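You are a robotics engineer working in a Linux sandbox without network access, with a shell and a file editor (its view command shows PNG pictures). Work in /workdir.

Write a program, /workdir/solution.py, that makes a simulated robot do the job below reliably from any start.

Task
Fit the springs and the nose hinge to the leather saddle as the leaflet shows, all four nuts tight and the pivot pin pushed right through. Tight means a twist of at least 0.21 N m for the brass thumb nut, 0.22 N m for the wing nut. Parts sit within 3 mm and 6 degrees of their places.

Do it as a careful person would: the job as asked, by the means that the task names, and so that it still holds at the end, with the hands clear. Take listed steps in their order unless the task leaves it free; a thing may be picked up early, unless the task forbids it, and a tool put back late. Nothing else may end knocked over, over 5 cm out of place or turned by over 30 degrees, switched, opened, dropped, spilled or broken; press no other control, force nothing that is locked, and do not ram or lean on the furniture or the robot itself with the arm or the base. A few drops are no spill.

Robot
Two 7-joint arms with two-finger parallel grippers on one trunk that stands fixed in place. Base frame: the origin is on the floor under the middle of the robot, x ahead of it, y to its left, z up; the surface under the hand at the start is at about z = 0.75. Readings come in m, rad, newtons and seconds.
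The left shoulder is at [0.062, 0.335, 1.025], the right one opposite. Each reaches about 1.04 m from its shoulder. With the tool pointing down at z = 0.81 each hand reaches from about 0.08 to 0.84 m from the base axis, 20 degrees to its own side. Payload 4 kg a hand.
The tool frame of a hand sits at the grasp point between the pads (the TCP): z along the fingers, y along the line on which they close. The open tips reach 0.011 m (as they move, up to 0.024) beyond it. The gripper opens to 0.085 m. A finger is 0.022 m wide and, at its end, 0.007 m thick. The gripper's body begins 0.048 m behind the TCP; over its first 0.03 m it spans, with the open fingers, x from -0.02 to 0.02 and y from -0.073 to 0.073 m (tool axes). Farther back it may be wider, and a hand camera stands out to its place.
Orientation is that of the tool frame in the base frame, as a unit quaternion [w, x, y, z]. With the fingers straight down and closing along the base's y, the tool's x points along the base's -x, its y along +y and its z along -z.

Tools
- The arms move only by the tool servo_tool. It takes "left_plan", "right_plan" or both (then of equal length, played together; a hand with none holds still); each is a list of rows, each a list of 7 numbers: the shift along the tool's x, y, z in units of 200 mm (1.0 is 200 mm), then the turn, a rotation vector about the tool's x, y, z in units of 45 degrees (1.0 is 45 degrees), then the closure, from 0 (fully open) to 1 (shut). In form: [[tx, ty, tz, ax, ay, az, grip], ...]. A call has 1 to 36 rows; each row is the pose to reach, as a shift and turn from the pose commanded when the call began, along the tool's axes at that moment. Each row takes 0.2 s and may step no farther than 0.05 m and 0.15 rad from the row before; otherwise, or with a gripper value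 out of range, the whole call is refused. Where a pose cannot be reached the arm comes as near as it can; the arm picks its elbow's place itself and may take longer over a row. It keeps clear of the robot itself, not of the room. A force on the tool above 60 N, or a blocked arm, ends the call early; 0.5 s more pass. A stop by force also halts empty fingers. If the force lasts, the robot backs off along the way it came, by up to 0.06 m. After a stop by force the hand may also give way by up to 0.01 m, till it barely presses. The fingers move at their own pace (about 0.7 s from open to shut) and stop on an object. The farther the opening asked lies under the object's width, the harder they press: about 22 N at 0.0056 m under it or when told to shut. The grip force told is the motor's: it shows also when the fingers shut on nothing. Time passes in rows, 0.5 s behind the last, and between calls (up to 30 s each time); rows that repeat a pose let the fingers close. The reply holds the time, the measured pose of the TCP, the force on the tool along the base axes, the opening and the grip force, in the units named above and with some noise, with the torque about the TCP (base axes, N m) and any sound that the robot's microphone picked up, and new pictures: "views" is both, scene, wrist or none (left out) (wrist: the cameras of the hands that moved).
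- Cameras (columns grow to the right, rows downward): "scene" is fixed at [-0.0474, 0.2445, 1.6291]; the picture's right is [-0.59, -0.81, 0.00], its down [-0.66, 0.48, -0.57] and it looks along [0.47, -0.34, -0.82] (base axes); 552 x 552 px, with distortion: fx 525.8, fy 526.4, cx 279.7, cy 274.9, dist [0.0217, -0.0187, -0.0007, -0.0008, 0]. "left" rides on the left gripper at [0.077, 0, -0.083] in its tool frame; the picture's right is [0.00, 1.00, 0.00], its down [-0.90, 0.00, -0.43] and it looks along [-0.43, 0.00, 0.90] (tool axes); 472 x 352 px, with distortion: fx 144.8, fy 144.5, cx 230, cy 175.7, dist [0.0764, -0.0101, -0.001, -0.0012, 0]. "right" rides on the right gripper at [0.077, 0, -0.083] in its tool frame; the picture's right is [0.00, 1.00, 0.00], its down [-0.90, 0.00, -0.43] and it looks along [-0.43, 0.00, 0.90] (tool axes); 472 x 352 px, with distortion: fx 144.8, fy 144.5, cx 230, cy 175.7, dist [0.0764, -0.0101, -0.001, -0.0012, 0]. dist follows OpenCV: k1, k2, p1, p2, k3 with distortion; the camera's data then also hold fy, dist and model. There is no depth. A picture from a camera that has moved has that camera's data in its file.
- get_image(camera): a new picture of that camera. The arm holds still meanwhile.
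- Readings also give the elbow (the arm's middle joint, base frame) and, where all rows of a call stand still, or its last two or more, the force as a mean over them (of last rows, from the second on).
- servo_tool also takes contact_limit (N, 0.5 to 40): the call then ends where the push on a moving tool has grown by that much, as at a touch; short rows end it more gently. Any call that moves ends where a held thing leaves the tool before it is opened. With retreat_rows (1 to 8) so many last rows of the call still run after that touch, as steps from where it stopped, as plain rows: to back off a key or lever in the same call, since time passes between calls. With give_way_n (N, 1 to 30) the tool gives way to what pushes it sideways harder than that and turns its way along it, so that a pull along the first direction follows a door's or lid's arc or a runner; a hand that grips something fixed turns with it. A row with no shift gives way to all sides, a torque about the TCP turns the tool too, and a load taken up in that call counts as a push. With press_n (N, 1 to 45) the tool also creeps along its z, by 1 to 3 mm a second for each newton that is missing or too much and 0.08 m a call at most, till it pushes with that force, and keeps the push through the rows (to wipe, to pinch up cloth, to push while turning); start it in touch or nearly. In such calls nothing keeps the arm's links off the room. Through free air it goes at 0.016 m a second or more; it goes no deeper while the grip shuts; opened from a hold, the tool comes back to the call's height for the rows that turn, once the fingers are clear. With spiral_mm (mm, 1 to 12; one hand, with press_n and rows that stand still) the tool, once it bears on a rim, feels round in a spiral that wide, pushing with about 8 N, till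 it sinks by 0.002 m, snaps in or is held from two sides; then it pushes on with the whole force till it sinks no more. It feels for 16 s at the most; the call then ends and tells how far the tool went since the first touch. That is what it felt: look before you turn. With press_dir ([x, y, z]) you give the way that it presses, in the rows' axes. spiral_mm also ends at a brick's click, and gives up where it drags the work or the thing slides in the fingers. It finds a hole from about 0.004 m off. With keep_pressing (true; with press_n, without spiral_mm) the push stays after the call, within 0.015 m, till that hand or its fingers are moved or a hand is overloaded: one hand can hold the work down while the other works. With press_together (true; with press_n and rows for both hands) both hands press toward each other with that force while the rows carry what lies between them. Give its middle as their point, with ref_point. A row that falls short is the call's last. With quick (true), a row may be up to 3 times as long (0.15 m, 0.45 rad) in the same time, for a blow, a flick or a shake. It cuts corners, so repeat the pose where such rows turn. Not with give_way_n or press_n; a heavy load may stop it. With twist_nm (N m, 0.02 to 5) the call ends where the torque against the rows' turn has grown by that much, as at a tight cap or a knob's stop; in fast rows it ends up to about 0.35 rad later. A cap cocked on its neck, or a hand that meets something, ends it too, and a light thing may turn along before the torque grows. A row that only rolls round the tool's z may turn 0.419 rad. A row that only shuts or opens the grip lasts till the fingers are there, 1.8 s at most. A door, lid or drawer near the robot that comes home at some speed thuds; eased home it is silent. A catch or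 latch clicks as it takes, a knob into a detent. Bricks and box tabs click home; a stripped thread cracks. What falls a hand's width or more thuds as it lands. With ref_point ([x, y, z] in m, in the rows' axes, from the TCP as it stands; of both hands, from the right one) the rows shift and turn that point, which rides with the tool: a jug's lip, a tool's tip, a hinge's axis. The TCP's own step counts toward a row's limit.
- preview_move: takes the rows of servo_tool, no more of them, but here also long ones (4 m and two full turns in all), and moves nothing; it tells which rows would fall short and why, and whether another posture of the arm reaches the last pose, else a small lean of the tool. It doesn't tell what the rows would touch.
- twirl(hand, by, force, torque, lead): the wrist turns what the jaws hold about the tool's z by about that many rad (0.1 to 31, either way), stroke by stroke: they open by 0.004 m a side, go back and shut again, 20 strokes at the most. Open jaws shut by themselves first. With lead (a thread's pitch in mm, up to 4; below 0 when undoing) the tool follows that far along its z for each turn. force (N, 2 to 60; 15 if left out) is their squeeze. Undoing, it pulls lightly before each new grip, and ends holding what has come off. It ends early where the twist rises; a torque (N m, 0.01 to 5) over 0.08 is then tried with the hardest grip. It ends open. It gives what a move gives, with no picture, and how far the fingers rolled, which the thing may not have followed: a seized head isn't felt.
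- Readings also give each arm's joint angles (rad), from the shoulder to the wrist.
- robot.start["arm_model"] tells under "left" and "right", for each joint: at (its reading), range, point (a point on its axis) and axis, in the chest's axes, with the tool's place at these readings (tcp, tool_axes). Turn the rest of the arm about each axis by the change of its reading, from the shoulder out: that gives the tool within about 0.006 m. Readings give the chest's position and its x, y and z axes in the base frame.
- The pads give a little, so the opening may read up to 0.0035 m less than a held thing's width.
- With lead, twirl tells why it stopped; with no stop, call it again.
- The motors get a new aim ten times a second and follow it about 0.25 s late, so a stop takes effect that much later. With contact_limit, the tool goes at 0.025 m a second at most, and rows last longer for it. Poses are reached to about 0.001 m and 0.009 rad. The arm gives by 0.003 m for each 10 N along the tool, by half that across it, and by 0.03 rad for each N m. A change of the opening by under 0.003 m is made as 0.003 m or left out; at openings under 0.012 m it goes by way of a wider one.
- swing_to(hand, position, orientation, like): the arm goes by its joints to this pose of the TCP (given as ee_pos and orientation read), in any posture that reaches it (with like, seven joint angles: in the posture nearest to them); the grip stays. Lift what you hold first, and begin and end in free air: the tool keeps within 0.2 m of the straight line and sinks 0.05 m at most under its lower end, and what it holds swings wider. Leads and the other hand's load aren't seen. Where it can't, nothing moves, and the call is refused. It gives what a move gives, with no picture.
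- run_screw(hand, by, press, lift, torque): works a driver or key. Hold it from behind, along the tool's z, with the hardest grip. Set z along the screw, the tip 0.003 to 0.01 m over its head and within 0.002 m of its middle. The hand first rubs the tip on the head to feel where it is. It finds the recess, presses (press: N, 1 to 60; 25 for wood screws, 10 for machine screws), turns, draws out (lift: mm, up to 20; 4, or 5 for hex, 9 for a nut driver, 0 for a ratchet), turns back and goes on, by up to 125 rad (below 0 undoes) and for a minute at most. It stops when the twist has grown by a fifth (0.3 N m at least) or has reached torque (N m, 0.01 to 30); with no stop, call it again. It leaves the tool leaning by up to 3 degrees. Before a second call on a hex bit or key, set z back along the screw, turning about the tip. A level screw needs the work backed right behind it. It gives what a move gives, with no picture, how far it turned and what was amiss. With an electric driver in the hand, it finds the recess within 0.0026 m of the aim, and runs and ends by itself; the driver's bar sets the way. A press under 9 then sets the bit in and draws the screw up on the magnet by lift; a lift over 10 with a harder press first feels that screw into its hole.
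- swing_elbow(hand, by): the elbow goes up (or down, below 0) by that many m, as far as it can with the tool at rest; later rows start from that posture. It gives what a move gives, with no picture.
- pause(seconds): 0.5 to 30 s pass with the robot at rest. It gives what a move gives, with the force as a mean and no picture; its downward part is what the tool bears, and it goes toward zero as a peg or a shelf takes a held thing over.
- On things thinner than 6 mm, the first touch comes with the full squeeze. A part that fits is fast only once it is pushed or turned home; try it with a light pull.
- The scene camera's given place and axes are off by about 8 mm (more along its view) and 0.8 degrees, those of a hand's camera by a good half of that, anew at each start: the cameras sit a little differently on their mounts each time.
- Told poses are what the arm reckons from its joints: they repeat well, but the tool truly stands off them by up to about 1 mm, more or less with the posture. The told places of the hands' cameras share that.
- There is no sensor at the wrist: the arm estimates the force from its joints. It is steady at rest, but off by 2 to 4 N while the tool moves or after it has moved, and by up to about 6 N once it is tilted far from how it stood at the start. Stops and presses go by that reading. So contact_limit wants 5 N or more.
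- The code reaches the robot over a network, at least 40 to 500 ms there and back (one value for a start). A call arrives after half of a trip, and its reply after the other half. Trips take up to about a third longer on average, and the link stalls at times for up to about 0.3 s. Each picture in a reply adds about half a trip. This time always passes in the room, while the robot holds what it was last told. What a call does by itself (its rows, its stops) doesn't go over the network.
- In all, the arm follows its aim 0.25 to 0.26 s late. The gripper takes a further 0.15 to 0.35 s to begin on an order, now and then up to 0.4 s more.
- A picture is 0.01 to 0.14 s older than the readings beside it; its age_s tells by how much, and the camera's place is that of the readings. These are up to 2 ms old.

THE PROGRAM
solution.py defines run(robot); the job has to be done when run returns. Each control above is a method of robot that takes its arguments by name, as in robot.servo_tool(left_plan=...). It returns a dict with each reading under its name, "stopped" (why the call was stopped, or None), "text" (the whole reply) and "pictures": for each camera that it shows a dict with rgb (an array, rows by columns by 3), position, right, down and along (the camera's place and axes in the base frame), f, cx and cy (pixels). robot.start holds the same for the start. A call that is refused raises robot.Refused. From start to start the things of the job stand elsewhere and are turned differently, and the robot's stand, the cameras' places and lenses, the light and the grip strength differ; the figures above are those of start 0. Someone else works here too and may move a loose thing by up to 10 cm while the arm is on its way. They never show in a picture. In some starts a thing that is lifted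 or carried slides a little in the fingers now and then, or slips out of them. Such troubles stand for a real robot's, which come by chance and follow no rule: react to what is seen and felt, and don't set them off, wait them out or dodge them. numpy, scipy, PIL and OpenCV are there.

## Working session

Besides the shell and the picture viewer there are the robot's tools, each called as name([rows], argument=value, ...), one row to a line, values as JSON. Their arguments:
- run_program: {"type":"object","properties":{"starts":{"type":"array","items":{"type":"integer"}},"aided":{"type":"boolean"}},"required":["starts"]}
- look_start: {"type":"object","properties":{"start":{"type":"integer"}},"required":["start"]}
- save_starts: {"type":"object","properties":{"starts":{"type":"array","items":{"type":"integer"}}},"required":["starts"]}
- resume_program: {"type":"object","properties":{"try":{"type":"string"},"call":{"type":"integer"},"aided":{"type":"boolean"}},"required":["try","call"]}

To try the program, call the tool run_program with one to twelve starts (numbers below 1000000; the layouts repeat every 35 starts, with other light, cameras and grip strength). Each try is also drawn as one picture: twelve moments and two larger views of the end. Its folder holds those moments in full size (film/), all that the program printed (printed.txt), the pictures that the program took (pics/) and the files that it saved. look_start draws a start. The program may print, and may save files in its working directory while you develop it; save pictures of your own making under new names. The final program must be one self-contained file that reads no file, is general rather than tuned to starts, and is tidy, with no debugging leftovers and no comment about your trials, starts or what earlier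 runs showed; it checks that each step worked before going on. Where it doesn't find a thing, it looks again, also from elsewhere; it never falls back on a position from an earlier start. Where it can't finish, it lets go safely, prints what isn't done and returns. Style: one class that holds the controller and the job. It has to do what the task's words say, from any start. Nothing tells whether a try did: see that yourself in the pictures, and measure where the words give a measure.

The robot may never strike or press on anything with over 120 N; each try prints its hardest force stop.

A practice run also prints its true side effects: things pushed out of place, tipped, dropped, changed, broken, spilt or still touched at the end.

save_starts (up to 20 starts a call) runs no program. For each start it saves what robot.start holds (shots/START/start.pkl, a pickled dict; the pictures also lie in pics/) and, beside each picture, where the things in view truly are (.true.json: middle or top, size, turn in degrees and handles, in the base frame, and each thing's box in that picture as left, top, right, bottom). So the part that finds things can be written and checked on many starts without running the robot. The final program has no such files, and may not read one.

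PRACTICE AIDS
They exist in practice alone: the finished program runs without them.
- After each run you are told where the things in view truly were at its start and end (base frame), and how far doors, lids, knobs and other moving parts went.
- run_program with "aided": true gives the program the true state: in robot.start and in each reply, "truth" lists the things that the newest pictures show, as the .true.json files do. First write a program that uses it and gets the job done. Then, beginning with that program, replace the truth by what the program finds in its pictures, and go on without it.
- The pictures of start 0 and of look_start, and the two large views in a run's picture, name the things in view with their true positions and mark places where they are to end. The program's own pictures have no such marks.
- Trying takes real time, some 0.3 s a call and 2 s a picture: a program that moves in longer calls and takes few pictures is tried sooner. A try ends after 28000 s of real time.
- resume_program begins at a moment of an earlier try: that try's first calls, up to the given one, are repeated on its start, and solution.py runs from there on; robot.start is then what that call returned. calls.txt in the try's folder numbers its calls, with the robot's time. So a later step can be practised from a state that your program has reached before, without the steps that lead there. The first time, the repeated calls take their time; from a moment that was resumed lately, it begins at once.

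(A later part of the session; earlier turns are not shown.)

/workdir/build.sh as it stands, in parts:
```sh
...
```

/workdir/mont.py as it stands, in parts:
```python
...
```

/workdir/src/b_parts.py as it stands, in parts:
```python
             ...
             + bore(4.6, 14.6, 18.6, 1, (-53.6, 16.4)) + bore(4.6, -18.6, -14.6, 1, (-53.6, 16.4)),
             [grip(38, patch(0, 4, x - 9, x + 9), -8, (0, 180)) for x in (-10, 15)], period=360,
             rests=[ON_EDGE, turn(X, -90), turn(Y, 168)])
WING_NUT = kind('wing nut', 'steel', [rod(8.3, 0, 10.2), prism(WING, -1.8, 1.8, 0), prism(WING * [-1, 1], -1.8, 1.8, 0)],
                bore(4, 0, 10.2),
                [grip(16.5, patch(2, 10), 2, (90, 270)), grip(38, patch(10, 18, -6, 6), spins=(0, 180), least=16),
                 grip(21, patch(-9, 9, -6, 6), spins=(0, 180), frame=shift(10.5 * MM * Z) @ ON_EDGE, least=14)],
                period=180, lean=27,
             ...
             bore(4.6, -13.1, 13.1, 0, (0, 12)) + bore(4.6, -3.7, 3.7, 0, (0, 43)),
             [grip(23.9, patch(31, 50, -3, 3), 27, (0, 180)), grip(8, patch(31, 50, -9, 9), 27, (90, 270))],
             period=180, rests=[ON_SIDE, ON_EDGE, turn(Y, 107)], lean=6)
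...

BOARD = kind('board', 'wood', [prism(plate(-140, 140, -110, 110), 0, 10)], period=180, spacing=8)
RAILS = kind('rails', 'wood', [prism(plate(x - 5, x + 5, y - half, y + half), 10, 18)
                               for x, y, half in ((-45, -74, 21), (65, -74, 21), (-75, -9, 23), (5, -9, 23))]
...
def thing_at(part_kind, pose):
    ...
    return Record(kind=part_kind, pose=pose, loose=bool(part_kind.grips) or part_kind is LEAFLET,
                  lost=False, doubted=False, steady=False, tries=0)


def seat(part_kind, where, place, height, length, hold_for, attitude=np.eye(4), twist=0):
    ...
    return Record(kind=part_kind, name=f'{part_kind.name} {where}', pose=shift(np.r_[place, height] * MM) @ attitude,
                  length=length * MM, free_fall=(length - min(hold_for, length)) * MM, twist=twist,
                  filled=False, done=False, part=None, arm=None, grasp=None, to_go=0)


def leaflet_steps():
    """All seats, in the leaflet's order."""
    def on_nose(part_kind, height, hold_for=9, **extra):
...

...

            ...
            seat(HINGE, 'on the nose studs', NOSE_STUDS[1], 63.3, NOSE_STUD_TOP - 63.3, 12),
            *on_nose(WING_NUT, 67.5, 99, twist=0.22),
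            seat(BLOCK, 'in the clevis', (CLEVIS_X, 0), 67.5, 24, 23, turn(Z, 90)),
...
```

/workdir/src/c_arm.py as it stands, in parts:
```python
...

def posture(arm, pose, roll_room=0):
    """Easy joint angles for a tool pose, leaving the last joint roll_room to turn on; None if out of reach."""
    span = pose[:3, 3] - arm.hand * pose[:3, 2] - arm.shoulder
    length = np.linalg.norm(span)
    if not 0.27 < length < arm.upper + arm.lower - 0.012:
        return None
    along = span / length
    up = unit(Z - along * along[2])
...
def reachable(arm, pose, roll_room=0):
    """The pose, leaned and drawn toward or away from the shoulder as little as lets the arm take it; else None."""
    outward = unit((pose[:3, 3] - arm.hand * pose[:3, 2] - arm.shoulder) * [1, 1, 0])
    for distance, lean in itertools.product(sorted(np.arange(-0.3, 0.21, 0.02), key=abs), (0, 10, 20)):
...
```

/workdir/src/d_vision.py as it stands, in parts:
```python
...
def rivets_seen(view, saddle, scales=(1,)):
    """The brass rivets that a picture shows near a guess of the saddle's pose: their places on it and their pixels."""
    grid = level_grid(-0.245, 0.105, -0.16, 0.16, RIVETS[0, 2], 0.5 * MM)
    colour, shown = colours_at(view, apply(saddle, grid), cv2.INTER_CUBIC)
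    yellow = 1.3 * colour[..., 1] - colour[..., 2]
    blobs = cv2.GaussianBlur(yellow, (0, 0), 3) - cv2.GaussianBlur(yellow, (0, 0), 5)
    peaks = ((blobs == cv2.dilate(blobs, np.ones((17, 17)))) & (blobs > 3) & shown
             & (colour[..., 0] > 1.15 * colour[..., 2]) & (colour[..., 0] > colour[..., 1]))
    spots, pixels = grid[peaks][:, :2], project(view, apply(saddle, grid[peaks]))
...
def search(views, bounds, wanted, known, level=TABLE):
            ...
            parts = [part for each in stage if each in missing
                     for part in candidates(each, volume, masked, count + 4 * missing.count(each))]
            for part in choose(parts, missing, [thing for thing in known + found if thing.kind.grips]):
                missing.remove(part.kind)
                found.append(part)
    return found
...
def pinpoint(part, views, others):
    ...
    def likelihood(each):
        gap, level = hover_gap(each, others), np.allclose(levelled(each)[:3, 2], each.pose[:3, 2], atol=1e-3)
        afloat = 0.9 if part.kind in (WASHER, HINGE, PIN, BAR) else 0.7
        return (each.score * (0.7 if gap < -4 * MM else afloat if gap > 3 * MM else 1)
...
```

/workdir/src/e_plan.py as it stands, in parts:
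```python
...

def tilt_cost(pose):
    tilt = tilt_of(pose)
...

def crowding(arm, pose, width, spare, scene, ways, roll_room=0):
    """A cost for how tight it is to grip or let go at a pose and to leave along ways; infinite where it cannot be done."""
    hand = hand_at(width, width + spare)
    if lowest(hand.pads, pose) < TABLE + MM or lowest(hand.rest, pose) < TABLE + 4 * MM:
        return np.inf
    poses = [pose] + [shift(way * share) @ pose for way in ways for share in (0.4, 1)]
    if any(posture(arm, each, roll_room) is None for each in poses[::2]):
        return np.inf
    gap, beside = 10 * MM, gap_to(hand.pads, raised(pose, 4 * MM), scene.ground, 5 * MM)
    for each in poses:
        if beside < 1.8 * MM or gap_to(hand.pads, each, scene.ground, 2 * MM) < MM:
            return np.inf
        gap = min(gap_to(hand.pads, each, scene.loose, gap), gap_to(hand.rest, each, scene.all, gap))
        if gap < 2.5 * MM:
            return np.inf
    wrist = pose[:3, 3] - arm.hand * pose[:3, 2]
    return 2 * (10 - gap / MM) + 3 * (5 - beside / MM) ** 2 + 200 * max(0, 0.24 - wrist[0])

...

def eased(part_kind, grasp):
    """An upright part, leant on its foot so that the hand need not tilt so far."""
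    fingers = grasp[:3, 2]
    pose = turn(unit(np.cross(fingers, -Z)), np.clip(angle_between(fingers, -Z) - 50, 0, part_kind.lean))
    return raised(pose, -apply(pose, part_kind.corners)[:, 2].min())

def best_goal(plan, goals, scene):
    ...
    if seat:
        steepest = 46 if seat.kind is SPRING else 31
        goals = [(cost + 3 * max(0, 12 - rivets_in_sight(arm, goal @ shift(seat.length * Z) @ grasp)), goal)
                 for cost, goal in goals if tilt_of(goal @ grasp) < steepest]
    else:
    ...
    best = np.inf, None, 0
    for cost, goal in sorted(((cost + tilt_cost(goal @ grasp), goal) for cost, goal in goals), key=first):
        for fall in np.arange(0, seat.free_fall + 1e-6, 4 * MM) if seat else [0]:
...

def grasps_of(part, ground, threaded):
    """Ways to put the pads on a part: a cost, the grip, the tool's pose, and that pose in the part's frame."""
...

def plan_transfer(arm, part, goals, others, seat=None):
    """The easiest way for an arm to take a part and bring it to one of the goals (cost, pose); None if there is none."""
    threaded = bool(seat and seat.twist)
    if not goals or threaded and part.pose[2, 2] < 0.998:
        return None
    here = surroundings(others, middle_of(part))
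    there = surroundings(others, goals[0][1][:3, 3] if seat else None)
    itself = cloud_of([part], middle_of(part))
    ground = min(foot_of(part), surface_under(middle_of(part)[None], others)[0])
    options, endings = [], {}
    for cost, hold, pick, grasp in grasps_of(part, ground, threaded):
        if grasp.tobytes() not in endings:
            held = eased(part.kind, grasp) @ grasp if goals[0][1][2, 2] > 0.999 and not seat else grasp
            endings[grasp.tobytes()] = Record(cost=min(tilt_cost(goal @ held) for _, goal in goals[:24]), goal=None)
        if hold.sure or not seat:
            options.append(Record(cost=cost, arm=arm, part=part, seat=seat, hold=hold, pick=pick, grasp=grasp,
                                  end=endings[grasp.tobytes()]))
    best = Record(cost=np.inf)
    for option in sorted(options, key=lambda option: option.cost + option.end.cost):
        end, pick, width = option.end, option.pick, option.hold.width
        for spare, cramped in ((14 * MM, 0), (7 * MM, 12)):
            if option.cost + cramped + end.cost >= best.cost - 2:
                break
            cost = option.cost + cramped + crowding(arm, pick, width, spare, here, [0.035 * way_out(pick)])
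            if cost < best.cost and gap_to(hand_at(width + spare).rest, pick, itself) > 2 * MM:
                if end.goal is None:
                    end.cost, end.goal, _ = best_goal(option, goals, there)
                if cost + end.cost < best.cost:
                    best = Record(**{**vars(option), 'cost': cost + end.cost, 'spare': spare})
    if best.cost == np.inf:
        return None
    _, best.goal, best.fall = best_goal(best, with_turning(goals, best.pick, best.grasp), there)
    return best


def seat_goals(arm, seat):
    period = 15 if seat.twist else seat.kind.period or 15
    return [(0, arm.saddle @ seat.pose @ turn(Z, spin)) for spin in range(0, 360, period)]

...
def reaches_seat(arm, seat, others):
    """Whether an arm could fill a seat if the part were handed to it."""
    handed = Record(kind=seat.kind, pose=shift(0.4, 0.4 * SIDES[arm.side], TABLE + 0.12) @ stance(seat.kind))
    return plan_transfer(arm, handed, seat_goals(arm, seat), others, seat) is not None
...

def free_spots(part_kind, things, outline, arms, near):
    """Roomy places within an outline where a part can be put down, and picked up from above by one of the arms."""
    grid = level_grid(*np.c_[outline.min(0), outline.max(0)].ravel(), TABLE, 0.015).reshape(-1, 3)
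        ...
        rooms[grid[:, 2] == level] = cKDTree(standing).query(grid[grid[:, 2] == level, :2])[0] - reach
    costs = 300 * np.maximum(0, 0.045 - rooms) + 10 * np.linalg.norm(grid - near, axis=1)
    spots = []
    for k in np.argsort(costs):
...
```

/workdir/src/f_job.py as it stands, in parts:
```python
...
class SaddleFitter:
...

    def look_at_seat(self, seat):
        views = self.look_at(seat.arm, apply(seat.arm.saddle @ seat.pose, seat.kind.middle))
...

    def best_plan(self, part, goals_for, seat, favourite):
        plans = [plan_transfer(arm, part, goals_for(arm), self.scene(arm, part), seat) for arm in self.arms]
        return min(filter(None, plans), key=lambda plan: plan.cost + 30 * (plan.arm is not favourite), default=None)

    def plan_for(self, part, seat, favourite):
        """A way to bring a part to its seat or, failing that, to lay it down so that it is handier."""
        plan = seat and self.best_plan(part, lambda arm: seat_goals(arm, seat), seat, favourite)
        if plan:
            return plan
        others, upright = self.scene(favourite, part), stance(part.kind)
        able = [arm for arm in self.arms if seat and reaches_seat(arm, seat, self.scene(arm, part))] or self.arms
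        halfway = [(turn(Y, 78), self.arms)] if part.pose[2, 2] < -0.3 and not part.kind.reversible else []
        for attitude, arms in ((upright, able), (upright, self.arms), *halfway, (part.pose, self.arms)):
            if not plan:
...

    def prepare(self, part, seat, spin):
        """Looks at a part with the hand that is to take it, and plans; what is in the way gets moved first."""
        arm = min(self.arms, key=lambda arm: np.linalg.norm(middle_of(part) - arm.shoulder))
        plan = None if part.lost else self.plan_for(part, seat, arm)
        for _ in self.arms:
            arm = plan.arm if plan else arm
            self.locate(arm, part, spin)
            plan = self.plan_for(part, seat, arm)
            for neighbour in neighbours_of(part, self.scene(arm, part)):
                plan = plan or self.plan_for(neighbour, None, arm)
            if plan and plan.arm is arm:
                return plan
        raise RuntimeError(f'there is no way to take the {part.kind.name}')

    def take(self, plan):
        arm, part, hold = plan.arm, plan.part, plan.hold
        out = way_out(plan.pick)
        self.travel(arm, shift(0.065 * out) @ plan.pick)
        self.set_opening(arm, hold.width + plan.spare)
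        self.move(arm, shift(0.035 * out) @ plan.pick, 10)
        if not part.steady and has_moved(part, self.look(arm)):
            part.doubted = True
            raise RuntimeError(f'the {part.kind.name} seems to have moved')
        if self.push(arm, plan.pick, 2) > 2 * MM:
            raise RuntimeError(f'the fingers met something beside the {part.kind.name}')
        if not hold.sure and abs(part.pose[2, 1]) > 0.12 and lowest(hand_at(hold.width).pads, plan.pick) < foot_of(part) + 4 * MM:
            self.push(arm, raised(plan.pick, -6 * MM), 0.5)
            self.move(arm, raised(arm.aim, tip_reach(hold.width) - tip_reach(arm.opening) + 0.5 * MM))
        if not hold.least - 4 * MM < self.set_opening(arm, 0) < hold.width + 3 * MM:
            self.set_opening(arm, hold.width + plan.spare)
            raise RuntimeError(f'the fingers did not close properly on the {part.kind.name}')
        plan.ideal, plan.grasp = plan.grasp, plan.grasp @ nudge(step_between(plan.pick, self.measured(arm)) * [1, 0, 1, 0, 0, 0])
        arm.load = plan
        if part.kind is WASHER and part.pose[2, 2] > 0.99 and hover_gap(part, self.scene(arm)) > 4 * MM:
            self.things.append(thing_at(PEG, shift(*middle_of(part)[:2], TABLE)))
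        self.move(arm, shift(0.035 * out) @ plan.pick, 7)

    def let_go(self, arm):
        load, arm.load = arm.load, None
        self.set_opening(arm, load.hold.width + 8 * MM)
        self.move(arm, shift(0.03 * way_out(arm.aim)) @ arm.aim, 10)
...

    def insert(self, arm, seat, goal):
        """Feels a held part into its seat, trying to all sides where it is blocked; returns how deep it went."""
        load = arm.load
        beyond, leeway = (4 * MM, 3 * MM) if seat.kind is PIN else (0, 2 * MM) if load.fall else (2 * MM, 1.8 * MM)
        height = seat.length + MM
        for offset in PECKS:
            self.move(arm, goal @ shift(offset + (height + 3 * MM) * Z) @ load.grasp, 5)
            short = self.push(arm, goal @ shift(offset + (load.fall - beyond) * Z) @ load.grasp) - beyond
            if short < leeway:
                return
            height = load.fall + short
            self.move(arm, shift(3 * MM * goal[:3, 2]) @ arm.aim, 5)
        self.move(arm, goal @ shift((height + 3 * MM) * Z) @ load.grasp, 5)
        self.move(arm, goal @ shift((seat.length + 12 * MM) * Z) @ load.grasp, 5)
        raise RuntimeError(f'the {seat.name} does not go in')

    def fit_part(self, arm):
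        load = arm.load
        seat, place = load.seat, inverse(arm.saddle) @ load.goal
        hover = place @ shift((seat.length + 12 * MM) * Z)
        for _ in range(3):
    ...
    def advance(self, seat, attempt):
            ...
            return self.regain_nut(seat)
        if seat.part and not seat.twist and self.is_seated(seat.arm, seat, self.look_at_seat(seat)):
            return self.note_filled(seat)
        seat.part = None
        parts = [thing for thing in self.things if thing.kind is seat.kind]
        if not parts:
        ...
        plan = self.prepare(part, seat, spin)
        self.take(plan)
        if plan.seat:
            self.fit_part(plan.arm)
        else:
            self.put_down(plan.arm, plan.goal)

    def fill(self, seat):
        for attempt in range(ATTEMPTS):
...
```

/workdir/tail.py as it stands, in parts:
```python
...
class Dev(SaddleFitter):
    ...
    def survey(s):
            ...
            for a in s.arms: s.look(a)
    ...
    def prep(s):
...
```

```bash
cd /workdir; cp -r src /tmp/src_034; python - <<'EOF'
from ed import *
sub('d',"    yellow = 1.3 * colour[..., 1] - colour[..., 2]\n","    red, green, blue = colour.transpose(2, 0, 1)\n    yellow = 1.3 * green - blue + 2 * np.maximum(np.minimum(red, green) - 200, 0)\n")
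sub('d',"             & (colour[..., 0] > 1.15 * colour[..., 2]) & (colour[..., 0] > colour[..., 1]))","             & ((red > 1.15 * blue) & (red > green) | (red > 230)))")
sub('d','"""The brass rivets that a picture shows near a guess of the saddle\'s pose: their places on it and their pixels."""','"""The rivets, yellow or glinting white, near a guess of the saddle\'s pose: their places on it and their pixels."""')
# floating candidates count for less
sub('d','''                     for part in candidates(each, volume, masked, count + 4 * missing.count(each))]
''','''                     for part in candidates(each, volume, masked, count + 4 * missing.count(each))]
            for part in parts:
                part.score *= 0.6 if part.kind not in PROPPED and hover_gap(part, known + found) > 9 * MM else 1
''')
sub('d',"afloat = 0.9 if part.kind in (WASHER, HINGE, PIN, BAR) else 0.7","afloat = 0.9 if part.kind in PROPPED else 0.7")
sub('b',"\nBOARD = kind(","PROPPED = WASHER, HINGE, PIN, BAR\n\nBOARD = kind(")
# grips
redef('b','grip','''def grip(width, bearing, floor=-99, spins=range(0, 360, 15), frame=np.eye(4), least=None, cost=0):
    """A way to hold a part: spins are turns about its upright, floor is how low the pads may reach on it.

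    Least is given where the part may turn between the pads to that smaller width.
    """
    return Record(width=width * MM, bearing=bearing, floor=floor * MM, spins=spins, frame=frame, cost=cost,
                  sure=least is None, least=(least or width) * MM, placings=None)
''')
sub('b',"[grip(38, patch(0, 4, x - 9, x + 9), -8, (0, 180)) for x in (-10, 15)], period=360,\n             rests=","[grip(38, patch(0, 4, x - 9, x + 9), -8, (0, 180)) for x in (-10, 15)]\n             + [grip(37.6, patch(6, 26, -61, -43), 2, (0, 180), cost=25)],\n             period=360, rests=")
sub('b',"spins=(0, 180), least=16)","spins=(0, 180), least=16, cost=20)")
sub('b',"least=14)","least=14, cost=20)")
sub('b',"grip(23.9, patch(31, 50, -3, 3), 27, (0, 180))","grip(23.9, patch(31, 50, -3, 3), 27, (0, 180), cost=12)")
redef('c','tilt_of','''def tilt_of(poses):
    return np.degrees(np.arccos(np.clip(-poses[..., 2, 2], -1, 1)))
''')
redef('c','lowest','''def lowest(shape, poses):
    return np.min([(poses[..., 2, :3] @ piece.T).min(-1) for piece in shape.pieces], 0) + poses[..., 2, 3]
''')
sub('c','''def posture(arm, pose, roll_room=0):
    """Easy joint angles for a tool pose, leaving the last joint roll_room to turn on; None if out of reach."""
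    span = pose[:3, 3] - arm.hand * pose[:3, 2] - arm.shoulder
    length = np.linalg.norm(span)
    if not 0.27 < length < arm.upper + arm.lower - 0.012:
        return None
''','''def span_to(arm, poses):
    """The way from the shoulder to the wrist."""
    return poses[..., :3, 3] - arm.hand * poses[..., :3, 2] - arm.shoulder


def within_reach(arm, poses):
    lengths = np.linalg.norm(span_to(arm, poses), axis=-1)
    return (lengths > 0.27) & (lengths < arm.upper + arm.lower - 0.012)


def posture(arm, pose, roll_room=0):
    """Easy joint angles for a tool pose, leaving the last joint roll_room to turn on; None if out of reach."""
    if not within_reach(arm, pose):
        return None
    span = span_to(arm, pose)
    length = np.linalg.norm(span)
''')
sub('c',"unit((pose[:3, 3] - arm.hand * pose[:3, 2] - arm.shoulder) * [1, 1, 0])","unit(span_to(arm, pose) * [1, 1, 0])")
redef('e','tilt_cost','''def tilt_cost(tilts):
    return np.where(tilts < 76, 0.25 * tilts + 0.4 * np.maximum(0, tilts - 45), np.inf)
''')
sub('e',"cost + tilt_cost(goal @ grasp), goal)","cost + tilt_cost(tilt_of(goal @ grasp)), goal)")
sub('e','''def eased(part_kind, grasp):
    """An upright part, leant on its foot so that the hand need not tilt so far."""
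    fingers = grasp[:3, 2]
    pose = turn(unit(np.cross(fingers, -Z)), np.clip(angle_between(fingers, -Z) - 50, 0, part_kind.lean))
''','''def lean_for(part_kind, grasps):
    return np.clip(tilt_of(grasps) - 50, 0, part_kind.lean)


def eased(part_kind, grasp):
    """An upright part, leant on its foot so that the hand need not tilt so far."""
    pose = turn(unit(np.cross(grasp[:3, 2], -Z)), lean_for(part_kind, grasp))
''')
redef('e','grasps_of','''def grasps_of(hold):
    """All tool poses, in the part's frame, that take a grip, and their costs."""
    hold.placings = hold.placings or [np.array(column) for column in zip(*pad_placings(hold))]
    placings, costs = hold.placings
    middle = shift(hold.bearing.mean(0))
    return (np.vstack([hold.frame @ middle @ turn(Z, spin) @ inverse(middle) @ placings for spin in hold.spins]),
            np.tile(costs, len(hold.spins)) + hold.cost)


def picks_of(arm, part, hold, ground, goals, seat):
    """The cheapest ways to put the pads on a part, and a sample of the others, each with the least cost of its ending."""
    grasps, costs = grasps_of(hold)
    rolls = not hold.sure and abs(part.pose[2, 0]) > 0.8
    poses = [part.pose if part.kind.period and not rolls else unrolled(part.pose)]
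    if part.kind.reversible:
        poses.append(poses[0] @ shift(part.kind.middle) @ ON_HEAD @ shift(-part.kind.middle))
    if seat and seat.twist:
        costs = np.where((tilt_of(grasps) < 1) & (np.abs(grasps[:, :2, 3]).max(1) < 0.1 * MM), costs, np.inf)
    if goals[0][1][2, 2] > 0.999 and not seat:
        endings = tilt_cost(tilt_of(grasps) - lean_for(part.kind, grasps))
    else:
        tilts = np.min([tilt_of(goal @ grasps) for _, goal in goals[:24]], 0)
        endings = tilt_cost(np.where(tilts < seat.steepest, tilts, 180) if seat else tilts)
    for pose in poses:
        picks, hand = pose @ grasps, hand_at(hold.width)
        heights = lowest(hand.pads, picks) - ground
        totals = costs + (4 * (heights / MM + tilt_cost(tilt_of(picks))) if rolls else tilt_cost(tilt_of(picks)))
        for failed in part.failed_picks:
            totals = totals + 25 * (np.abs((picks[:, :3, 1:3] * failed[:3, 1:3]).sum(1)).min(1) > 0.9)
        order = np.flatnonzero((totals + endings < np.inf) & (heights > 0) & within_reach(arm, picks))
        order = order[lowest(hand.rest, picks[order]) > ground + 4 * MM]
        order = order[np.argsort((totals + endings)[order])]
        for k in np.r_[order[:400], order[400::len(order) // 2400 * 2 + 1]]:
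            yield Record(cost=totals[k], ending=endings[k], arm=arm, part=part, seat=seat, hold=hold,
                         pick=picks[k].copy(), grasp=grasps[k].copy())
''')
redef('e','plan_transfer','''def plan_transfer(arm, part, goals, others, seat=None):
    """The easiest way for an arm to take a part and bring it to one of the goals (cost, pose); None if there is none."""
    if not goals or seat and seat.twist and part.pose[2, 2] < 0.998:
        return None
    here = surroundings(others, middle_of(part))
    there = surroundings(others, goals[0][1][:3, 3] if seat else None)
    itself = cloud_of([part], middle_of(part))
    ground = max(min(foot_of(part), surface_under(middle_of(part)[None], others)[0]), TABLE)
    options = [option for hold in part.kind.grips if hold.sure or not seat
               for option in picks_of(arm, part, hold, ground, goals, seat)]
    best = Record(cost=np.inf)
    for option in sorted(options, key=lambda option: option.cost + option.ending):
        pick, width = option.pick, option.hold.width
        for spare, cramped in ((14 * MM, 0), (7 * MM, 12)):
            if option.cost + cramped + option.ending >= best.cost - 2:
                break
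            cost = option.cost + cramped + crowding(arm, pick, width, spare, here, [0.035 * way_out(pick)])
            if cost + option.ending < best.cost and gap_to(hand_at(width + spare).rest, pick, itself) > 2 * MM:
                option.ending = best_goal(option, goals, there)[0]
                if cost + option.ending < best.cost:
                    best = Record(**{**vars(option), 'cost': cost + option.ending, 'spare': spare})
    if best.cost == np.inf:
        return None
    _, best.goal, best.fall = best_goal(best, with_turning(goals, best.pick, best.grasp), there)
    return best


def plan_drag(arm, part, others):
    """A cost, a tool pose and a shift for pressing the shut fingertips on a part and drawing it into the open."""
    skin, scene = cloud_of([part])[1:], surroundings(others, middle_of(part))
    standing = cKDTree(scene.all[scene.all[:, 2] > foot_of(part) + 3 * MM, :2])
    way = max((apply(turn(Z, degrees), 0.025 * X) for degrees in range(0, 360, 15)),
              key=lambda way: sum(np.sqrt(standing.query((skin + share * way)[:, :2])[0]).mean() for share in (0.3, 0.6, 1)))
    top = np.r_[middle_of(part)[:2], skin[:, 2].max()]
    poses = [leaning_out(arm, tool_pose(top, yaw), lean) @ shift(-tip_reach(0) * Z)
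             for lean in (0, 10, 20) for yaw in range(0, 360, 30)]
    return min(((tilt_of(pose) + crowding(arm, pose, 0, 0, scene, [0.035 * Z, way]), pose, way) for pose in poses), key=first)
''')
sub('e','''        steepest = 46 if seat.kind is SPRING else 31
''','')
sub('e',"< steepest]","< seat.steepest]")
sub('b',"twist=twist,\n                  filled=False,","twist=twist,\n                  steepest=46 if part_kind is SPRING else 31, filled=False,")
sub('b',"tries=0)","tries=0, failed_picks=[])")
sub('e','''def free_spots(part_kind, things, outline, arms, near):
    """Roomy places within an outline where a part can be put down, and picked up from above by one of the arms."""''','''def free_spots(part_kind, things, outline, arms, near, apart=0):
    """Roomy places within an outline, near a point but at least apart from it, that one of the arms reaches from above."""''')
sub('e','''    costs = 300 * np.maximum(0, 0.045 - rooms) + 10 * np.linalg.norm(grid - near, axis=1)
''','''    rooms[np.linalg.norm(grid - near, axis=1) < apart] = 0
    costs = 300 * np.maximum(0, 0.045 - rooms) + 10 * np.linalg.norm(grid - near, axis=1)
''')
# job
redef('f','scene','''    def scene(self, arm, *but):
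        """Everything on the table, where this arm knows it to be."""
        but = [id(thing) for thing in (*but, arm.load and arm.load.part)]
        fitted = [(SADDLE, np.eye(4))] + [(seat.kind, seat.pose) for seat in self.seats if seat.filled]
        return ([thing for thing in self.things if id(thing) not in but and not thing.lost]
                + [Record(kind=part_kind, pose=arm.saddle @ pose, loose=False) for part_kind, pose in fitted])
''')
redef('f','best_plan','''    def best_plan(self, part, goals_for, seat, favourite, ignored):
        plans = [plan_transfer(arm, part, goals_for(arm), self.scene(arm, part, *ignored), seat) for arm in self.arms]
        return min(filter(None, plans), key=lambda plan: plan.cost + 30 * (plan.arm is not favourite), default=None)
''')
redef('f','plan_for','''    def plan_for(self, part, seat, favourite, ignored=()):
        """A way to bring a part to its seat or, failing that, to lay it down so that it is handier or out of the way."""
        plan = seat and self.best_plan(part, lambda arm: seat_goals(arm, seat), seat, favourite, ignored)
        if plan:
            return plan
        others, upright = self.scene(favourite, part), stance(part.kind)
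        able = [arm for arm in self.arms if seat and reaches_seat(arm, seat, self.scene(arm, part))] or self.arms
        halfway = [(turn(Y, 78), self.arms)] if part.pose[2, 2] < -0.3 and not part.kind.reversible else []
        for attitude, arms in ((upright, able), (upright, self.arms), *halfway, (part.pose, self.arms)):
            if not plan:
                spots = free_spots(part.kind, others, self.outline, arms, middle_of(part), 0 if seat else 0.1)
                goals = handy_goals(part.kind, resting_goals(part.kind, attitude, spots), others, arms)
                plan = self.best_plan(part, lambda arm: goals, None, favourite, ignored)
        return plan

    def arm_nearest(self, point):
        return min(self.arms, key=lambda arm: np.linalg.norm(point - arm.shoulder))
''')
redef('f','prepare','''    def prepare(self, part, seat, spin):
        """Looks at a part with the hand that is to take it, and plans; returns None if no hand can."""
        arm = self.arm_nearest(middle_of(part))
        plan = None if part.lost else self.plan_for(part, seat, arm)
        for _ in self.arms:
            arm = plan.arm if plan else arm
            self.locate(arm, part, spin)
            plan = self.plan_for(part, seat, arm)
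            if not plan or plan.arm is arm:
                break
        return plan

    def free_up(self, part, seat, spin):
        """Moves the neighbour that keeps the hands from a part or, failing that, draws the part into the open."""
        arm = self.arm_nearest(middle_of(part))
        neighbours = neighbours_of(part, self.scene(arm, part))
        unhindered = neighbours and self.plan_for(part, seat, arm, neighbours)
        if unhindered:
            hand = hand_at(unhindered.hold.width + unhindered.spare).in_view
            plan = self.prepare(min(neighbours, key=lambda each: gap_to(hand, unhindered.pick, cloud_of([each]))), None, spin)
            if plan:
                return self.carry_out(plan)
        self.drag(arm, part)

    def drag(self, arm, part):
        cost, pose, way = plan_drag(arm, part, self.scene(arm, part))
        if cost == np.inf:
            raise RuntimeError(f'there is no way to take the {part.kind.name}')
        self.make_room_for(arm)
        self.travel(arm, raised(pose, 0.04))
        self.set_opening(arm, 0)
        self.push(arm, raised(pose, -10 * MM))
        self.move(arm, raised(arm.aim, -1.2 * MM))
        self.push(arm, shift(way) @ arm.aim, 2, 12)
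        self.move(arm, raised(arm.aim, 0.03), 3)
        part.pose = shift(0.6 * way) @ part.pose

    def carry_out(self, plan):
        self.make_room_for(plan.arm)
        self.take(plan)
        if plan.seat:
            self.fit_part(plan.arm)
        else:
            self.put_down(plan.arm, plan.goal)
''')
sub('f','''        if self.push(arm, plan.pick, 2) > 2 * MM:
''','''        part.failed_picks.append(plan.pick)
        if self.push(arm, plan.pick, 2) > 2 * MM:
''')
sub('f','''        arm.load = plan
''','''        arm.load, part.failed_picks = plan, []
''')
sub('f','''        self.take(plan)
        if plan.seat:
            self.fit_part(plan.arm)
        else:
            self.put_down(plan.arm, plan.goal)

    def fill''','''        if plan:
            self.carry_out(plan)
        else:
            self.free_up(part, seat, spin)

    def fill''')
redef('f','insert','''    def insert(self, arm, seat, goal):
        """Feels a held part into its seat, trying to all sides where it is blocked.

        A part that is well in and goes no farther has most likely slid in the fingers; a picture has to tell.
        """
        load = arm.load
        beyond, leeway = (4 * MM, 3 * MM) if seat.kind is PIN else (0, 2 * MM) if load.fall else (2 * MM, 1.8 * MM)
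        height, times_in = seat.length + MM, 0
        for offset in PECKS:
            self.move(arm, goal @ shift(offset + (height + 3 * MM) * Z) @ load.grasp, 5)
            short = self.push(arm, goal @ shift(offset + (load.fall - beyond) * Z) @ load.grasp) - beyond
            height = load.fall + short
            times_in += height < min(seat.length - 8 * MM, load.fall + 10 * MM)
            if short < leeway or times_in == 7:
                return
            self.move(arm, shift(3 * MM * goal[:3, 2]) @ arm.aim, 5)
        self.move(arm, goal @ shift((height + 3 * MM) * Z) @ load.grasp, 5)
        self.move(arm, goal @ shift((seat.length + 20 * MM) * Z) @ load.grasp, 5)
        raise RuntimeError(f'the {seat.name} does not go in')
''')
redef('f','look_at_seat','''    def look_at_seat(self, seat, spin=0):
        arm = seat.arm
        views = self.look_at(arm, apply(arm.saddle @ seat.pose, seat.kind.middle), 0.1, spin)
        self.track_saddle(arm, max(views, key=lambda view: len(rivets_seen(view, arm.saddle)[0])))
        return views

    def measure_clevis(self, spin):
        """Tightening turns the hinge a little on its studs; the seats in its clevis go along with it."""
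        hinge, block, pin = (seat for seat in self.seats if seat.kind in (HINGE, BLOCK, PIN))
        arm = block.arm = self.arm_nearest((self.arms[0].saddle @ block.pose)[:3, 3])
        views = self.look_at_seat(block, spin)
        views = [masking(view, [thing for thing in self.scene(arm) if thing.kind is WING_NUT]) for view in views]
        pivot = arm.saddle @ shift(*np.mean(NOSE_STUDS, 0) * MM, 0)
        seen = max((fit(HINGE, pivot @ turn(Z, yaw) @ inverse(pivot) @ arm.saddle @ hinge.pose, views, (1, 1, 0.5, 0.3, 0.3, 1),
                        (1.5, 1.5, 1.5)) for yaw in range(-2, 3)), key=score_of)
        if seen.score < 0.2:
            raise RuntimeError('the hinge is not to be made out')
        change = slid(hinge.pose, step_between(arm.saddle @ hinge.pose, seen.pose)[[0, 1, 5]]) @ inverse(hinge.pose)
        for seat in (hinge, block, pin):
            seat.pose = change @ seat.pose
''')
sub('f','''self.is_seated(seat.arm, seat, self.look_at_seat(seat)):
            return self.note_filled(seat)
        seat.part = None
''','''self.is_seated(seat.arm, seat, self.look_at_seat(seat, spin)):
            return self.note_filled(seat)
        if seat.kind is BLOCK and (seat.part or not seat.arm):
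            seat.part = None
            self.measure_clevis(spin)
        seat.part = None
''')
sub('tail.py',"    def wrench(s,arm):","""    def measure_clevis(s,spin):
        super().measure_clevis(spin); log('  clevis',s.seats[7].pose[:2,3]*1e3,f'{heading(s.seats[4].pose[:,0]):.1f}')
    def drag(s,arm,part): log('  DRAG',part.kind.name); super().drag(arm,part)
    def wrench(s,arm):""")
sub('tail.py',"if abs(t.pose[2,2])<.99 or t.pose[2,2]<0 and not t.kind.reversible: s.take(p); s.put_down(p.arm,p.goal)","if abs(t.pose[2,2])<.99 or t.pose[2,2]<0 and not t.kind.reversible: s.carry_out(p) if p else s.free_up(t,None,0)")
sub('tail.py',"outline=s.outline,","outline=s.outline,seats=[x.pose for x in s.seats],")
sub('tail.py',"            for a in s.arms: s.look(a)","            for seat,p in zip(s.seats,st.get('seats',[])): seat.pose=p\n            for a in s.arms: s.look(a)")
EOF
cat > /tmp/q5.py <<'EOF'
import sys; sys.path.insert(0,'/workdir')
from dev import *
for run,k,kind in (('034_start54',4,HINGE),('034_start22',6,WING_NUT),('034_start66',2,SPACER),('034_start58',7,BLOCK),('034_start41',15,BAR),('034_start41',9,SPRING),('034_start41',8,PIN),('034_start41',16,THUMB_NUT),('034_start39',9,SPRING),('034_start39',0,WASHER)):
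    F,R=fitter(run,k); r=[r for r in R if r.tag=='pinpoint' and r.kind==kind.name][-1 if k<7 else 0]
    part=min([t for t in F.things if t.kind is kind],key=lambda t:np.linalg.norm(middle_of(t)-middle_of(part_of(r)))); part.pose=r.pose
    a=F.arm_nearest(middle_of(part)); t=time.time(); p=F.plan_for(part,F.seats[k],a); print(run,kind.name,say(p),f'{time.time()-t:.1f}s')
    if not p: c,pose,way=plan_drag(a,part,F.scene(a,part)); print('  drag',c,pose[:3,3]*1e3,way*1e3)
F,R=fitter('034_start58',7); P=[s.pose for s in F.seats]
for r in [r for r in R if r.tag=='is_seated' and r.kind=='pivot block'][:8]:
    vs=[view_of(R,n) for n in r.pics]; F.look_at=lambda *a: vs
    for s,p in zip(F.seats,P): s.pose=p
    F.measure_clevis(0); print(F.seats[7].arm.side,vs[0].side,F.seats[7].pose[:3,3]*1e3,(F.seats[7].arm.saddle@F.seats[7].pose)[:2,3]*1e3,heading(F.seats[4].pose[:,0]))
EOF
python /tmp/q5.py
```

```text
034_start54 nose hinge right seat w38 tilt 20/0 side -20 c20 sp14 0.7sTraceback (most recent call last):
  File "/tmp/q5.py", line 6, in <module>
    a=F.arm_nearest(middle_of(part)); t=time.time(); p=F.plan_for(part,F.seats[k],a); print(run,kind.name,say(p),f'{time.time()-t:.1f}s')
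                                                       ~~~~~~~~~~^^^^^^^^^^^^^^^^^^^
  File "/workdir/src/f_job.py", line 326, in plan_for
    able = [arm for arm in self.arms if seat and reaches_seat(arm, seat, self.scene(arm, part))] or self.arms
                                                 ~~~~~~~~~~~~^^^^^^^^^^^^^^^^^^^^^^^^^^^^^^^^^^
  File "/workdir/src/e_plan.py", line 199, in reaches_seat
    return plan_transfer(arm, handed, seat_goals(arm, seat), others, seat) is not None
           ~~~~~~~~~~~~~^^^^^^^^^^^^^^^^^^^^^^^^^^^^^^^^^^^^^^^^^^^^^^^^^^
  File "/workdir/src/e_plan.py", line 156, in plan_transfer
    for option in picks_of(arm, part, hold, ground, goals, seat)]
                  ~~~~~~~~^^^^^^^^^^^^^^^^^^^^^^^^^^^^^^^^^^^^^^
  File "/workdir/src/e_plan.py", line 137, in picks_of
    for failed in part.failed_picks:
                  ^^^^^^^^^^^^^^^^^
AttributeError: 'types.SimpleNamespace' object has no attribute 'failed_picks'
```

```bash
cd /workdir; python - <<'EOF'
from ed import *
sub('e',"Record(kind=seat.kind, pose=shift(0.4, 0.4 * SIDES[arm.side], TABLE + 0.12) @ stance(seat.kind))","thing_at(seat.kind, shift(0.4, 0.4 * SIDES[arm.side], TABLE + 0.12) @ stance(seat.kind))")
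EOF
python /tmp/q5.py
```

```text
034_start54 nose hinge right seat w38 tilt 20/0 side -20 c20 sp14 0.7s
034_start22 wing nut None 3.4s
  drag 0.0 [ 544.86 -380.27  790.61] [-24.15   6.47   0.  ]
034_start66 spacer None 161.3s
  drag inf [785.68 313.38 785.07] [24.15 -6.47  0.  ]
034_start58 pivot block right seat w8 tilt 0/0 side -0 c-13 sp14 0.5s
034_start41 cross bar right seat w8 tilt 7/30 side -0 c24 sp14 0.3s
034_start41 spring left seat w38 tilt 30/30 side 0 c-2 sp14 2.9s
034_start41 pivot pin right seat w17 tilt 0/15 side 0 c3 sp14 2.9s
034_start41 thumb nut left down0 w28 tilt 0/0 side 0 c-13 sp14 2.7s
034_start39 spring left seat w38 tilt 50/40 side 0 c20 sp14 0.6s
034_start39 leather washer left seat w28 tilt 0/0 side 0 c-17 sp14 0.8s
right right [-188.24    3.05   67.5 ] [ 468.13 -117.93] -2.087420080064249
right right [-188.21    2.91   67.5 ] [ 467.85 -118.08] -2.065922386817384
right right [-188.26    2.74   67.5 ] [ 468.1 -118.2] -1.9999388706319645
right right [-188.18    3.04   67.5 ] [ 467.96 -118.36] -2.073060451332383
right right [-188.2     2.71   67.5 ] [ 468.01 -118.35] -2.0022248628427595
right right [-188.19    2.93   67.5 ] [ 468.09 -118.5 ] -2.059250024085862
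right right [-188.21    2.93   67.5 ] [ 468.1  -118.55] -2.0701255399685605
right right [-188.19    2.79   67.5 ] [ 468.22 -118.57] -1.9985739739027835
```

```bash
cd /workdir; python - <<'EOF'
from dev import *
for d in sorted(glob.glob('runs/03[0-4]_*/views.pkl')):
    run=d.split('/')[1]; R=records(run); L=[]
    marks={r.pics[-1]:r.kind for r in R if r.tag=='inhand' and r.kind in('wing nut','pivot block','pivot pin')}
    for r in R:
        if r.tag=='view':
            t=[t for t in r.truth if t['name']=='nose hinge' and t['centre'][2]>.82]
            if t:
                e=(t[0]['yaw']+90,t[0].get('tilt'))
                if not L or e!=[x for x in L if type(x)==tuple][-1]: L.append(e)
                if r.n in marks: L.append(marks[r.n])
    if L: print(run,L[:8])
EOF
```

```text
030_start2 [(0.0, 2), (-2.0, 0)]
031_start0 [(-1.0, 0), (0.0, 2), 'wing nut', (-2.0, 0)]
031_start1 [(0.0, 0), (0.0, 2), 'pivot block', 'pivot block', 'pivot block', 'pivot block', 'pivot block', 'pivot block']
031_start11 [(0.0, 0), (0.0, 1), 'wing nut', (-2.0, 0), 'wing nut', 'pivot block', 'pivot block', 'pivot block']
031_start14 [(0.0, 0), (0.0, 1), 'wing nut', (-1.0, 0)]
031_start22 [(0.0, 0), (0.0, 2), 'wing nut', (-1.0, 0)]
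031_start7 [(0.0, 0), (0.0, 3), 'wing nut', (-1.0, 0)]
034_start14 [(-1.0, 0), (0.0, 2), 'wing nut', (-1.0, 0), 'wing nut', 'pivot block', 'pivot pin']
034_start2 [(1.0, 0), (0.0, 1), 'wing nut', (-2.0, 0), 'wing nut', 'pivot block', 'pivot block', 'pivot pin']
034_start22 [(0.0, 0), (0.0, 2), 'wing nut', (-1.0, 0)]
034_start39 [(0.0, 0), (0.0, 1), 'wing nut', (-1.0, 0), 'wing nut', 'pivot block', 'pivot pin']
034_start41 [(0.0, 0), (0.0, 2), 'wing nut', (-1.0, 0), 'wing nut', 'pivot block', 'pivot block', 'pivot pin']
034_start58 [(1.0, 0), (0.0, 2), 'wing nut', (-2.0, 0), 'wing nut', 'pivot block', 'pivot block', 'pivot block']
```

```bash
cd /workdir; python - <<'EOF'
from ed import *
redef('e','crowding','''def crowding(arm, pose, width, spare, scene, ways, roll_room=0):
    """A cost for how tight it is to grip or let go at a pose and to leave along ways; infinite where it cannot be done."""
    hand = hand_at(width, width + spare)
    if not within_reach(arm, pose) or lowest(hand.pads, pose) < TABLE + MM or lowest(hand.rest, pose) < TABLE + 4 * MM:
        return np.inf
    poses = [pose] + [shift(way * share) @ pose for way in ways for share in (0.4, 1)]
    gap, beside = 10 * MM, gap_to(hand.pads, raised(pose, 4 * MM), scene.ground, 5 * MM)
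    for each in poses:
        if (beside < 1.8 * MM or (gap := gap_to(hand.pads, each, scene.loose, gap)) < 2.5 * MM
                or gap_to(hand.pads, each, scene.ground, 2 * MM) < MM
                or (gap := gap_to(hand.rest, each, scene.all, gap)) < 2.5 * MM):
            return np.inf
    if any(posture(arm, each, roll_room) is None for each in poses[::2]):
        return np.inf
    wrist = arm.shoulder + span_to(arm, pose)
    return 2 * (10 - gap / MM) + 3 * (5 - beside / MM) ** 2 + 200 * max(0, 0.24 - wrist[0])
''')
redef('c','lowest','''def lowest(shape, poses):
    corners = np.vstack(shape.pieces, dtype=np.float32)
    return (np.float32(poses[..., 2, :3]) @ corners.T).min(-1) + poses[..., 2, 3]
''')
sub('e','''        pick, width = option.pick, option.hold.width
        for spare, cramped in ((14 * MM, 0), (7 * MM, 12)):
            if option.cost + cramped + option.ending >= best.cost - 2:
                break
            cost = option.cost + cramped + crowding(arm, pick, width, spare, here, [0.035 * way_out(pick)])
            if cost + option.ending < best.cost and''','''        pick, width = option.pick, option.hold.width
        if option.cost + option.ending >= best.cost - 2:
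            break
        for spare, cramped in ((7 * MM, 12), (14 * MM, 0)):
            cost = option.cost + cramped + crowding(arm, pick, width, spare, here, [0.035 * way_out(pick)])
            if cost - cramped + option.ending >= best.cost:
                break
            if cost + option.ending < best.cost and''')
sub('b',"*on_nose(WING_NUT, 67.5, 99, twist=0.22),","*reversed(on_nose(WING_NUT, 67.5, 99, twist=0.22)),")
sub('b','''"""All seats, in the leaflet's order."""''','''"""All seats, in the leaflet's order. The front wing nut comes first: the hinge turns less about that stud."""''')
sub('tail.py',"            for seat,p in zip(s.seats,st.get('seats',[])): seat.pose=p","            for seat,p in zip(s.seats,st.get('seats',[])): seat.pose=p\n            if 'seats' not in st and st['k']==6: s.seats[5].pose,s.seats[6].pose=s.seats[6].pose,s.seats[5].pose")
EOF
python /tmp/q5.py | head -12; ./build.sh dev 6 034_start54 4
```

```text
034_start54 nose hinge right seat w38 tilt 20/0 side -20 c20 sp14 0.7s
034_start22 wing nut None 1.7s
  drag 0.0 [ 544.86 -380.27  790.61] [-24.15   6.47   0.  ]
034_start66 spacer None 129.3s
  drag inf [785.68 313.38 785.07] [24.15 -6.47  0.  ]
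034_start58 pivot block right seat w8 tilt 0/0 side -0 c-13 sp14 0.5s
034_start41 cross bar right seat w8 tilt 7/30 side -0 c24 sp14 0.4s
034_start41 spring left seat w38 tilt 30/30 side 0 c-2 sp14 3.0s
034_start41 pivot pin right seat w17 tilt 0/15 side 0 c3 sp14 3.0s
034_start41 thumb nut left down0 w28 tilt 0/0 side 0 c-13 sp14 3.1s
034_start39 spring left seat w38 tilt 50/40 side 0 c20 sp14 0.4s
034_start39 leather washer left seat w28 tilt 0/0 side 0 c-17 sp14 0.7s
calls 182 clock 491.8
['181 491.8 s servo_tool\n']
```

```bash
cd /workdir; cat > /tmp/q6.py <<'EOF'
import sys; sys.path.insert(0,'/workdir')
from dev import *
import cProfile,pstats
run,k,kind='034_start66',2,SPACER
F,R=fitter(run,k); r=[r for r in R if r.tag=='pinpoint' and r.kind==kind.name][-1]
part=min([t for t in F.things if t.kind is kind],key=lambda t:np.linalg.norm(middle_of(t)-middle_of(part_of(r)))); part.pose=r.pose
a=F.arms[0]
cProfile.run("plan_transfer(a,part,seat_goals(a,F.seats[k]),F.scene(a,part),F.seats[k])",'/tmp/prof')
pstats.Stats('/tmp/prof').sort_stats('cumtime').print_stats(12)
EOF
python /tmp/q6.py | tail -20 | cut -c1-150
```

```text
         992571 function calls in 0.988 seconds

   Ordered by: cumulative time
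   List reduced from 150 to 12 due to restriction <12>

   ncalls  tottime  percall  cumtime  percall filename:lineno(function)
        1    0.000    0.000    0.988    0.988 {built-in method builtins.exec}
        1    0.000    0.000    0.988    0.988 <string>:1(<module>)
        1    0.002    0.002    0.987    0.987 /workdir/src/e_plan.py:146(plan_transfer)
      858    0.080    0.000    0.732    0.001 /workdir/src/e_plan.py:118(picks_of)
        2    0.006    0.003    0.597    0.299 /workdir/src/e_plan.py:109(grasps_of)
     7854    0.087    0.000    0.582    0.000 /workdir/src/e_plan.py:55(pad_placings)
      856    0.004    0.000    0.241    0.000 /workdir/src/e_plan.py:37(crowding)
     8064    0.025    0.000    0.222    0.000 /workdir/src/c_arm.py:8(tool_pose)
     1184    0.072    0.000    0.208    0.000 /workdir/src/c_arm.py:62(gap_to)
    24247    0.054    0.000    0.169    0.000 /workdir/src/a_geom.py:29(turn)
    55517    0.151    0.000    0.151    0.000 {method 'reduce' of 'numpy.ufunc' objects}
    31834    0.009    0.000    0.132    0.000 {method 'mean' of 'numpy.ndarray' objects}
```

resume_program(try="034_start54", call=181, aided=true)

```text
start 54: the program ran to its end; ended at 871 s after 165 calls; force stops 0; side effects: none; picture: runs/036_start54/film.png
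truly, at the start (base frame, m): coil spring middle [0.743, 0.076, 0.784], turned 103.0 degrees; spring cup middle [0.374, 0.227, 0.757], turned 128.0 degrees; thick leather washer middle [0.54, 0.17, 0.77], turned -90.0 degrees; coil spring middle [0.786, 0.181, 0.784], turned -75.0 degrees; spring cup middle [0.677, 0.187, 0.767], turned -117.0 degrees; thick leather washer middle [0.54, 0.105, 0.77], turned -90.0 degrees; spring cross bar middle [0.68, -0.492, 0.784], turned -172.0 degrees; thick leather washer middle [0.475, 0.17, 0.77], turned -90.0 degrees; hinge spacer middle [0.711, 0.347, 0.755], turned -127.0 degrees; thick leather washer middle [0.475, 0.105, 0.77], turned -90.0 degrees; hinge spacer middle [0.436, 0.141, 0.765], turned 80.0 degrees; nose hinge middle [0.516, -0.441, 0.78], turned -173.0 degrees; pivot block middle [0.612, -0.588, 0.777], turned 66.0 degrees; pivot pin middle [0.693, -0.353, 0.78], turned -81.0 degrees; brass thumb nut middle [0.675, 0.247, 0.767], turned -90.0 degrees; brass thumb nut middle [0.566, 0.244, 0.767], turned 128.0 degrees
truly, at the end (base frame, m): coil spring middle [0.743, 0.076, 0.784], turned 103.0 degrees; spring cup middle [0.374, 0.227, 0.757], turned 128.0 degrees; thick leather washer middle [0.54, 0.17, 0.77], turned -90.0 degrees; coil spring middle [0.786, 0.181, 0.784], turned -75.0 degrees; spring cup middle [0.677, 0.187, 0.767], turned -117.0 degrees; thick leather washer middle [0.576, -0.12, 0.799], turned -89.0 degrees; spring cross bar middle [0.68, -0.492, 0.784], turned -172.0 degrees; thick leather washer middle [0.475, 0.17, 0.77], turned -90.0 degrees; hinge spacer middle [0.522, -0.12, 0.807], turned -140.0 degrees; thick leather washer middle [0.521, -0.12, 0.799], turned -127.0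 degrees; hinge spacer middle [0.577, -0.12, 0.807], turned 85.0 degrees; nose hinge middle [0.522, -0.121, 0.827], turned -90.0 degrees; pivot pin middle [0.692, -0.353, 0.78], turned -81.0 degrees; brass thumb nut middle [0.675, 0.247, 0.767], turned -90.0 degrees; brass thumb nut middle [0.566, 0.244, 0.767], turned 128.0 degrees; wing nut middle [0.396, -0.334, 0.758], turned -16.0 degrees
```

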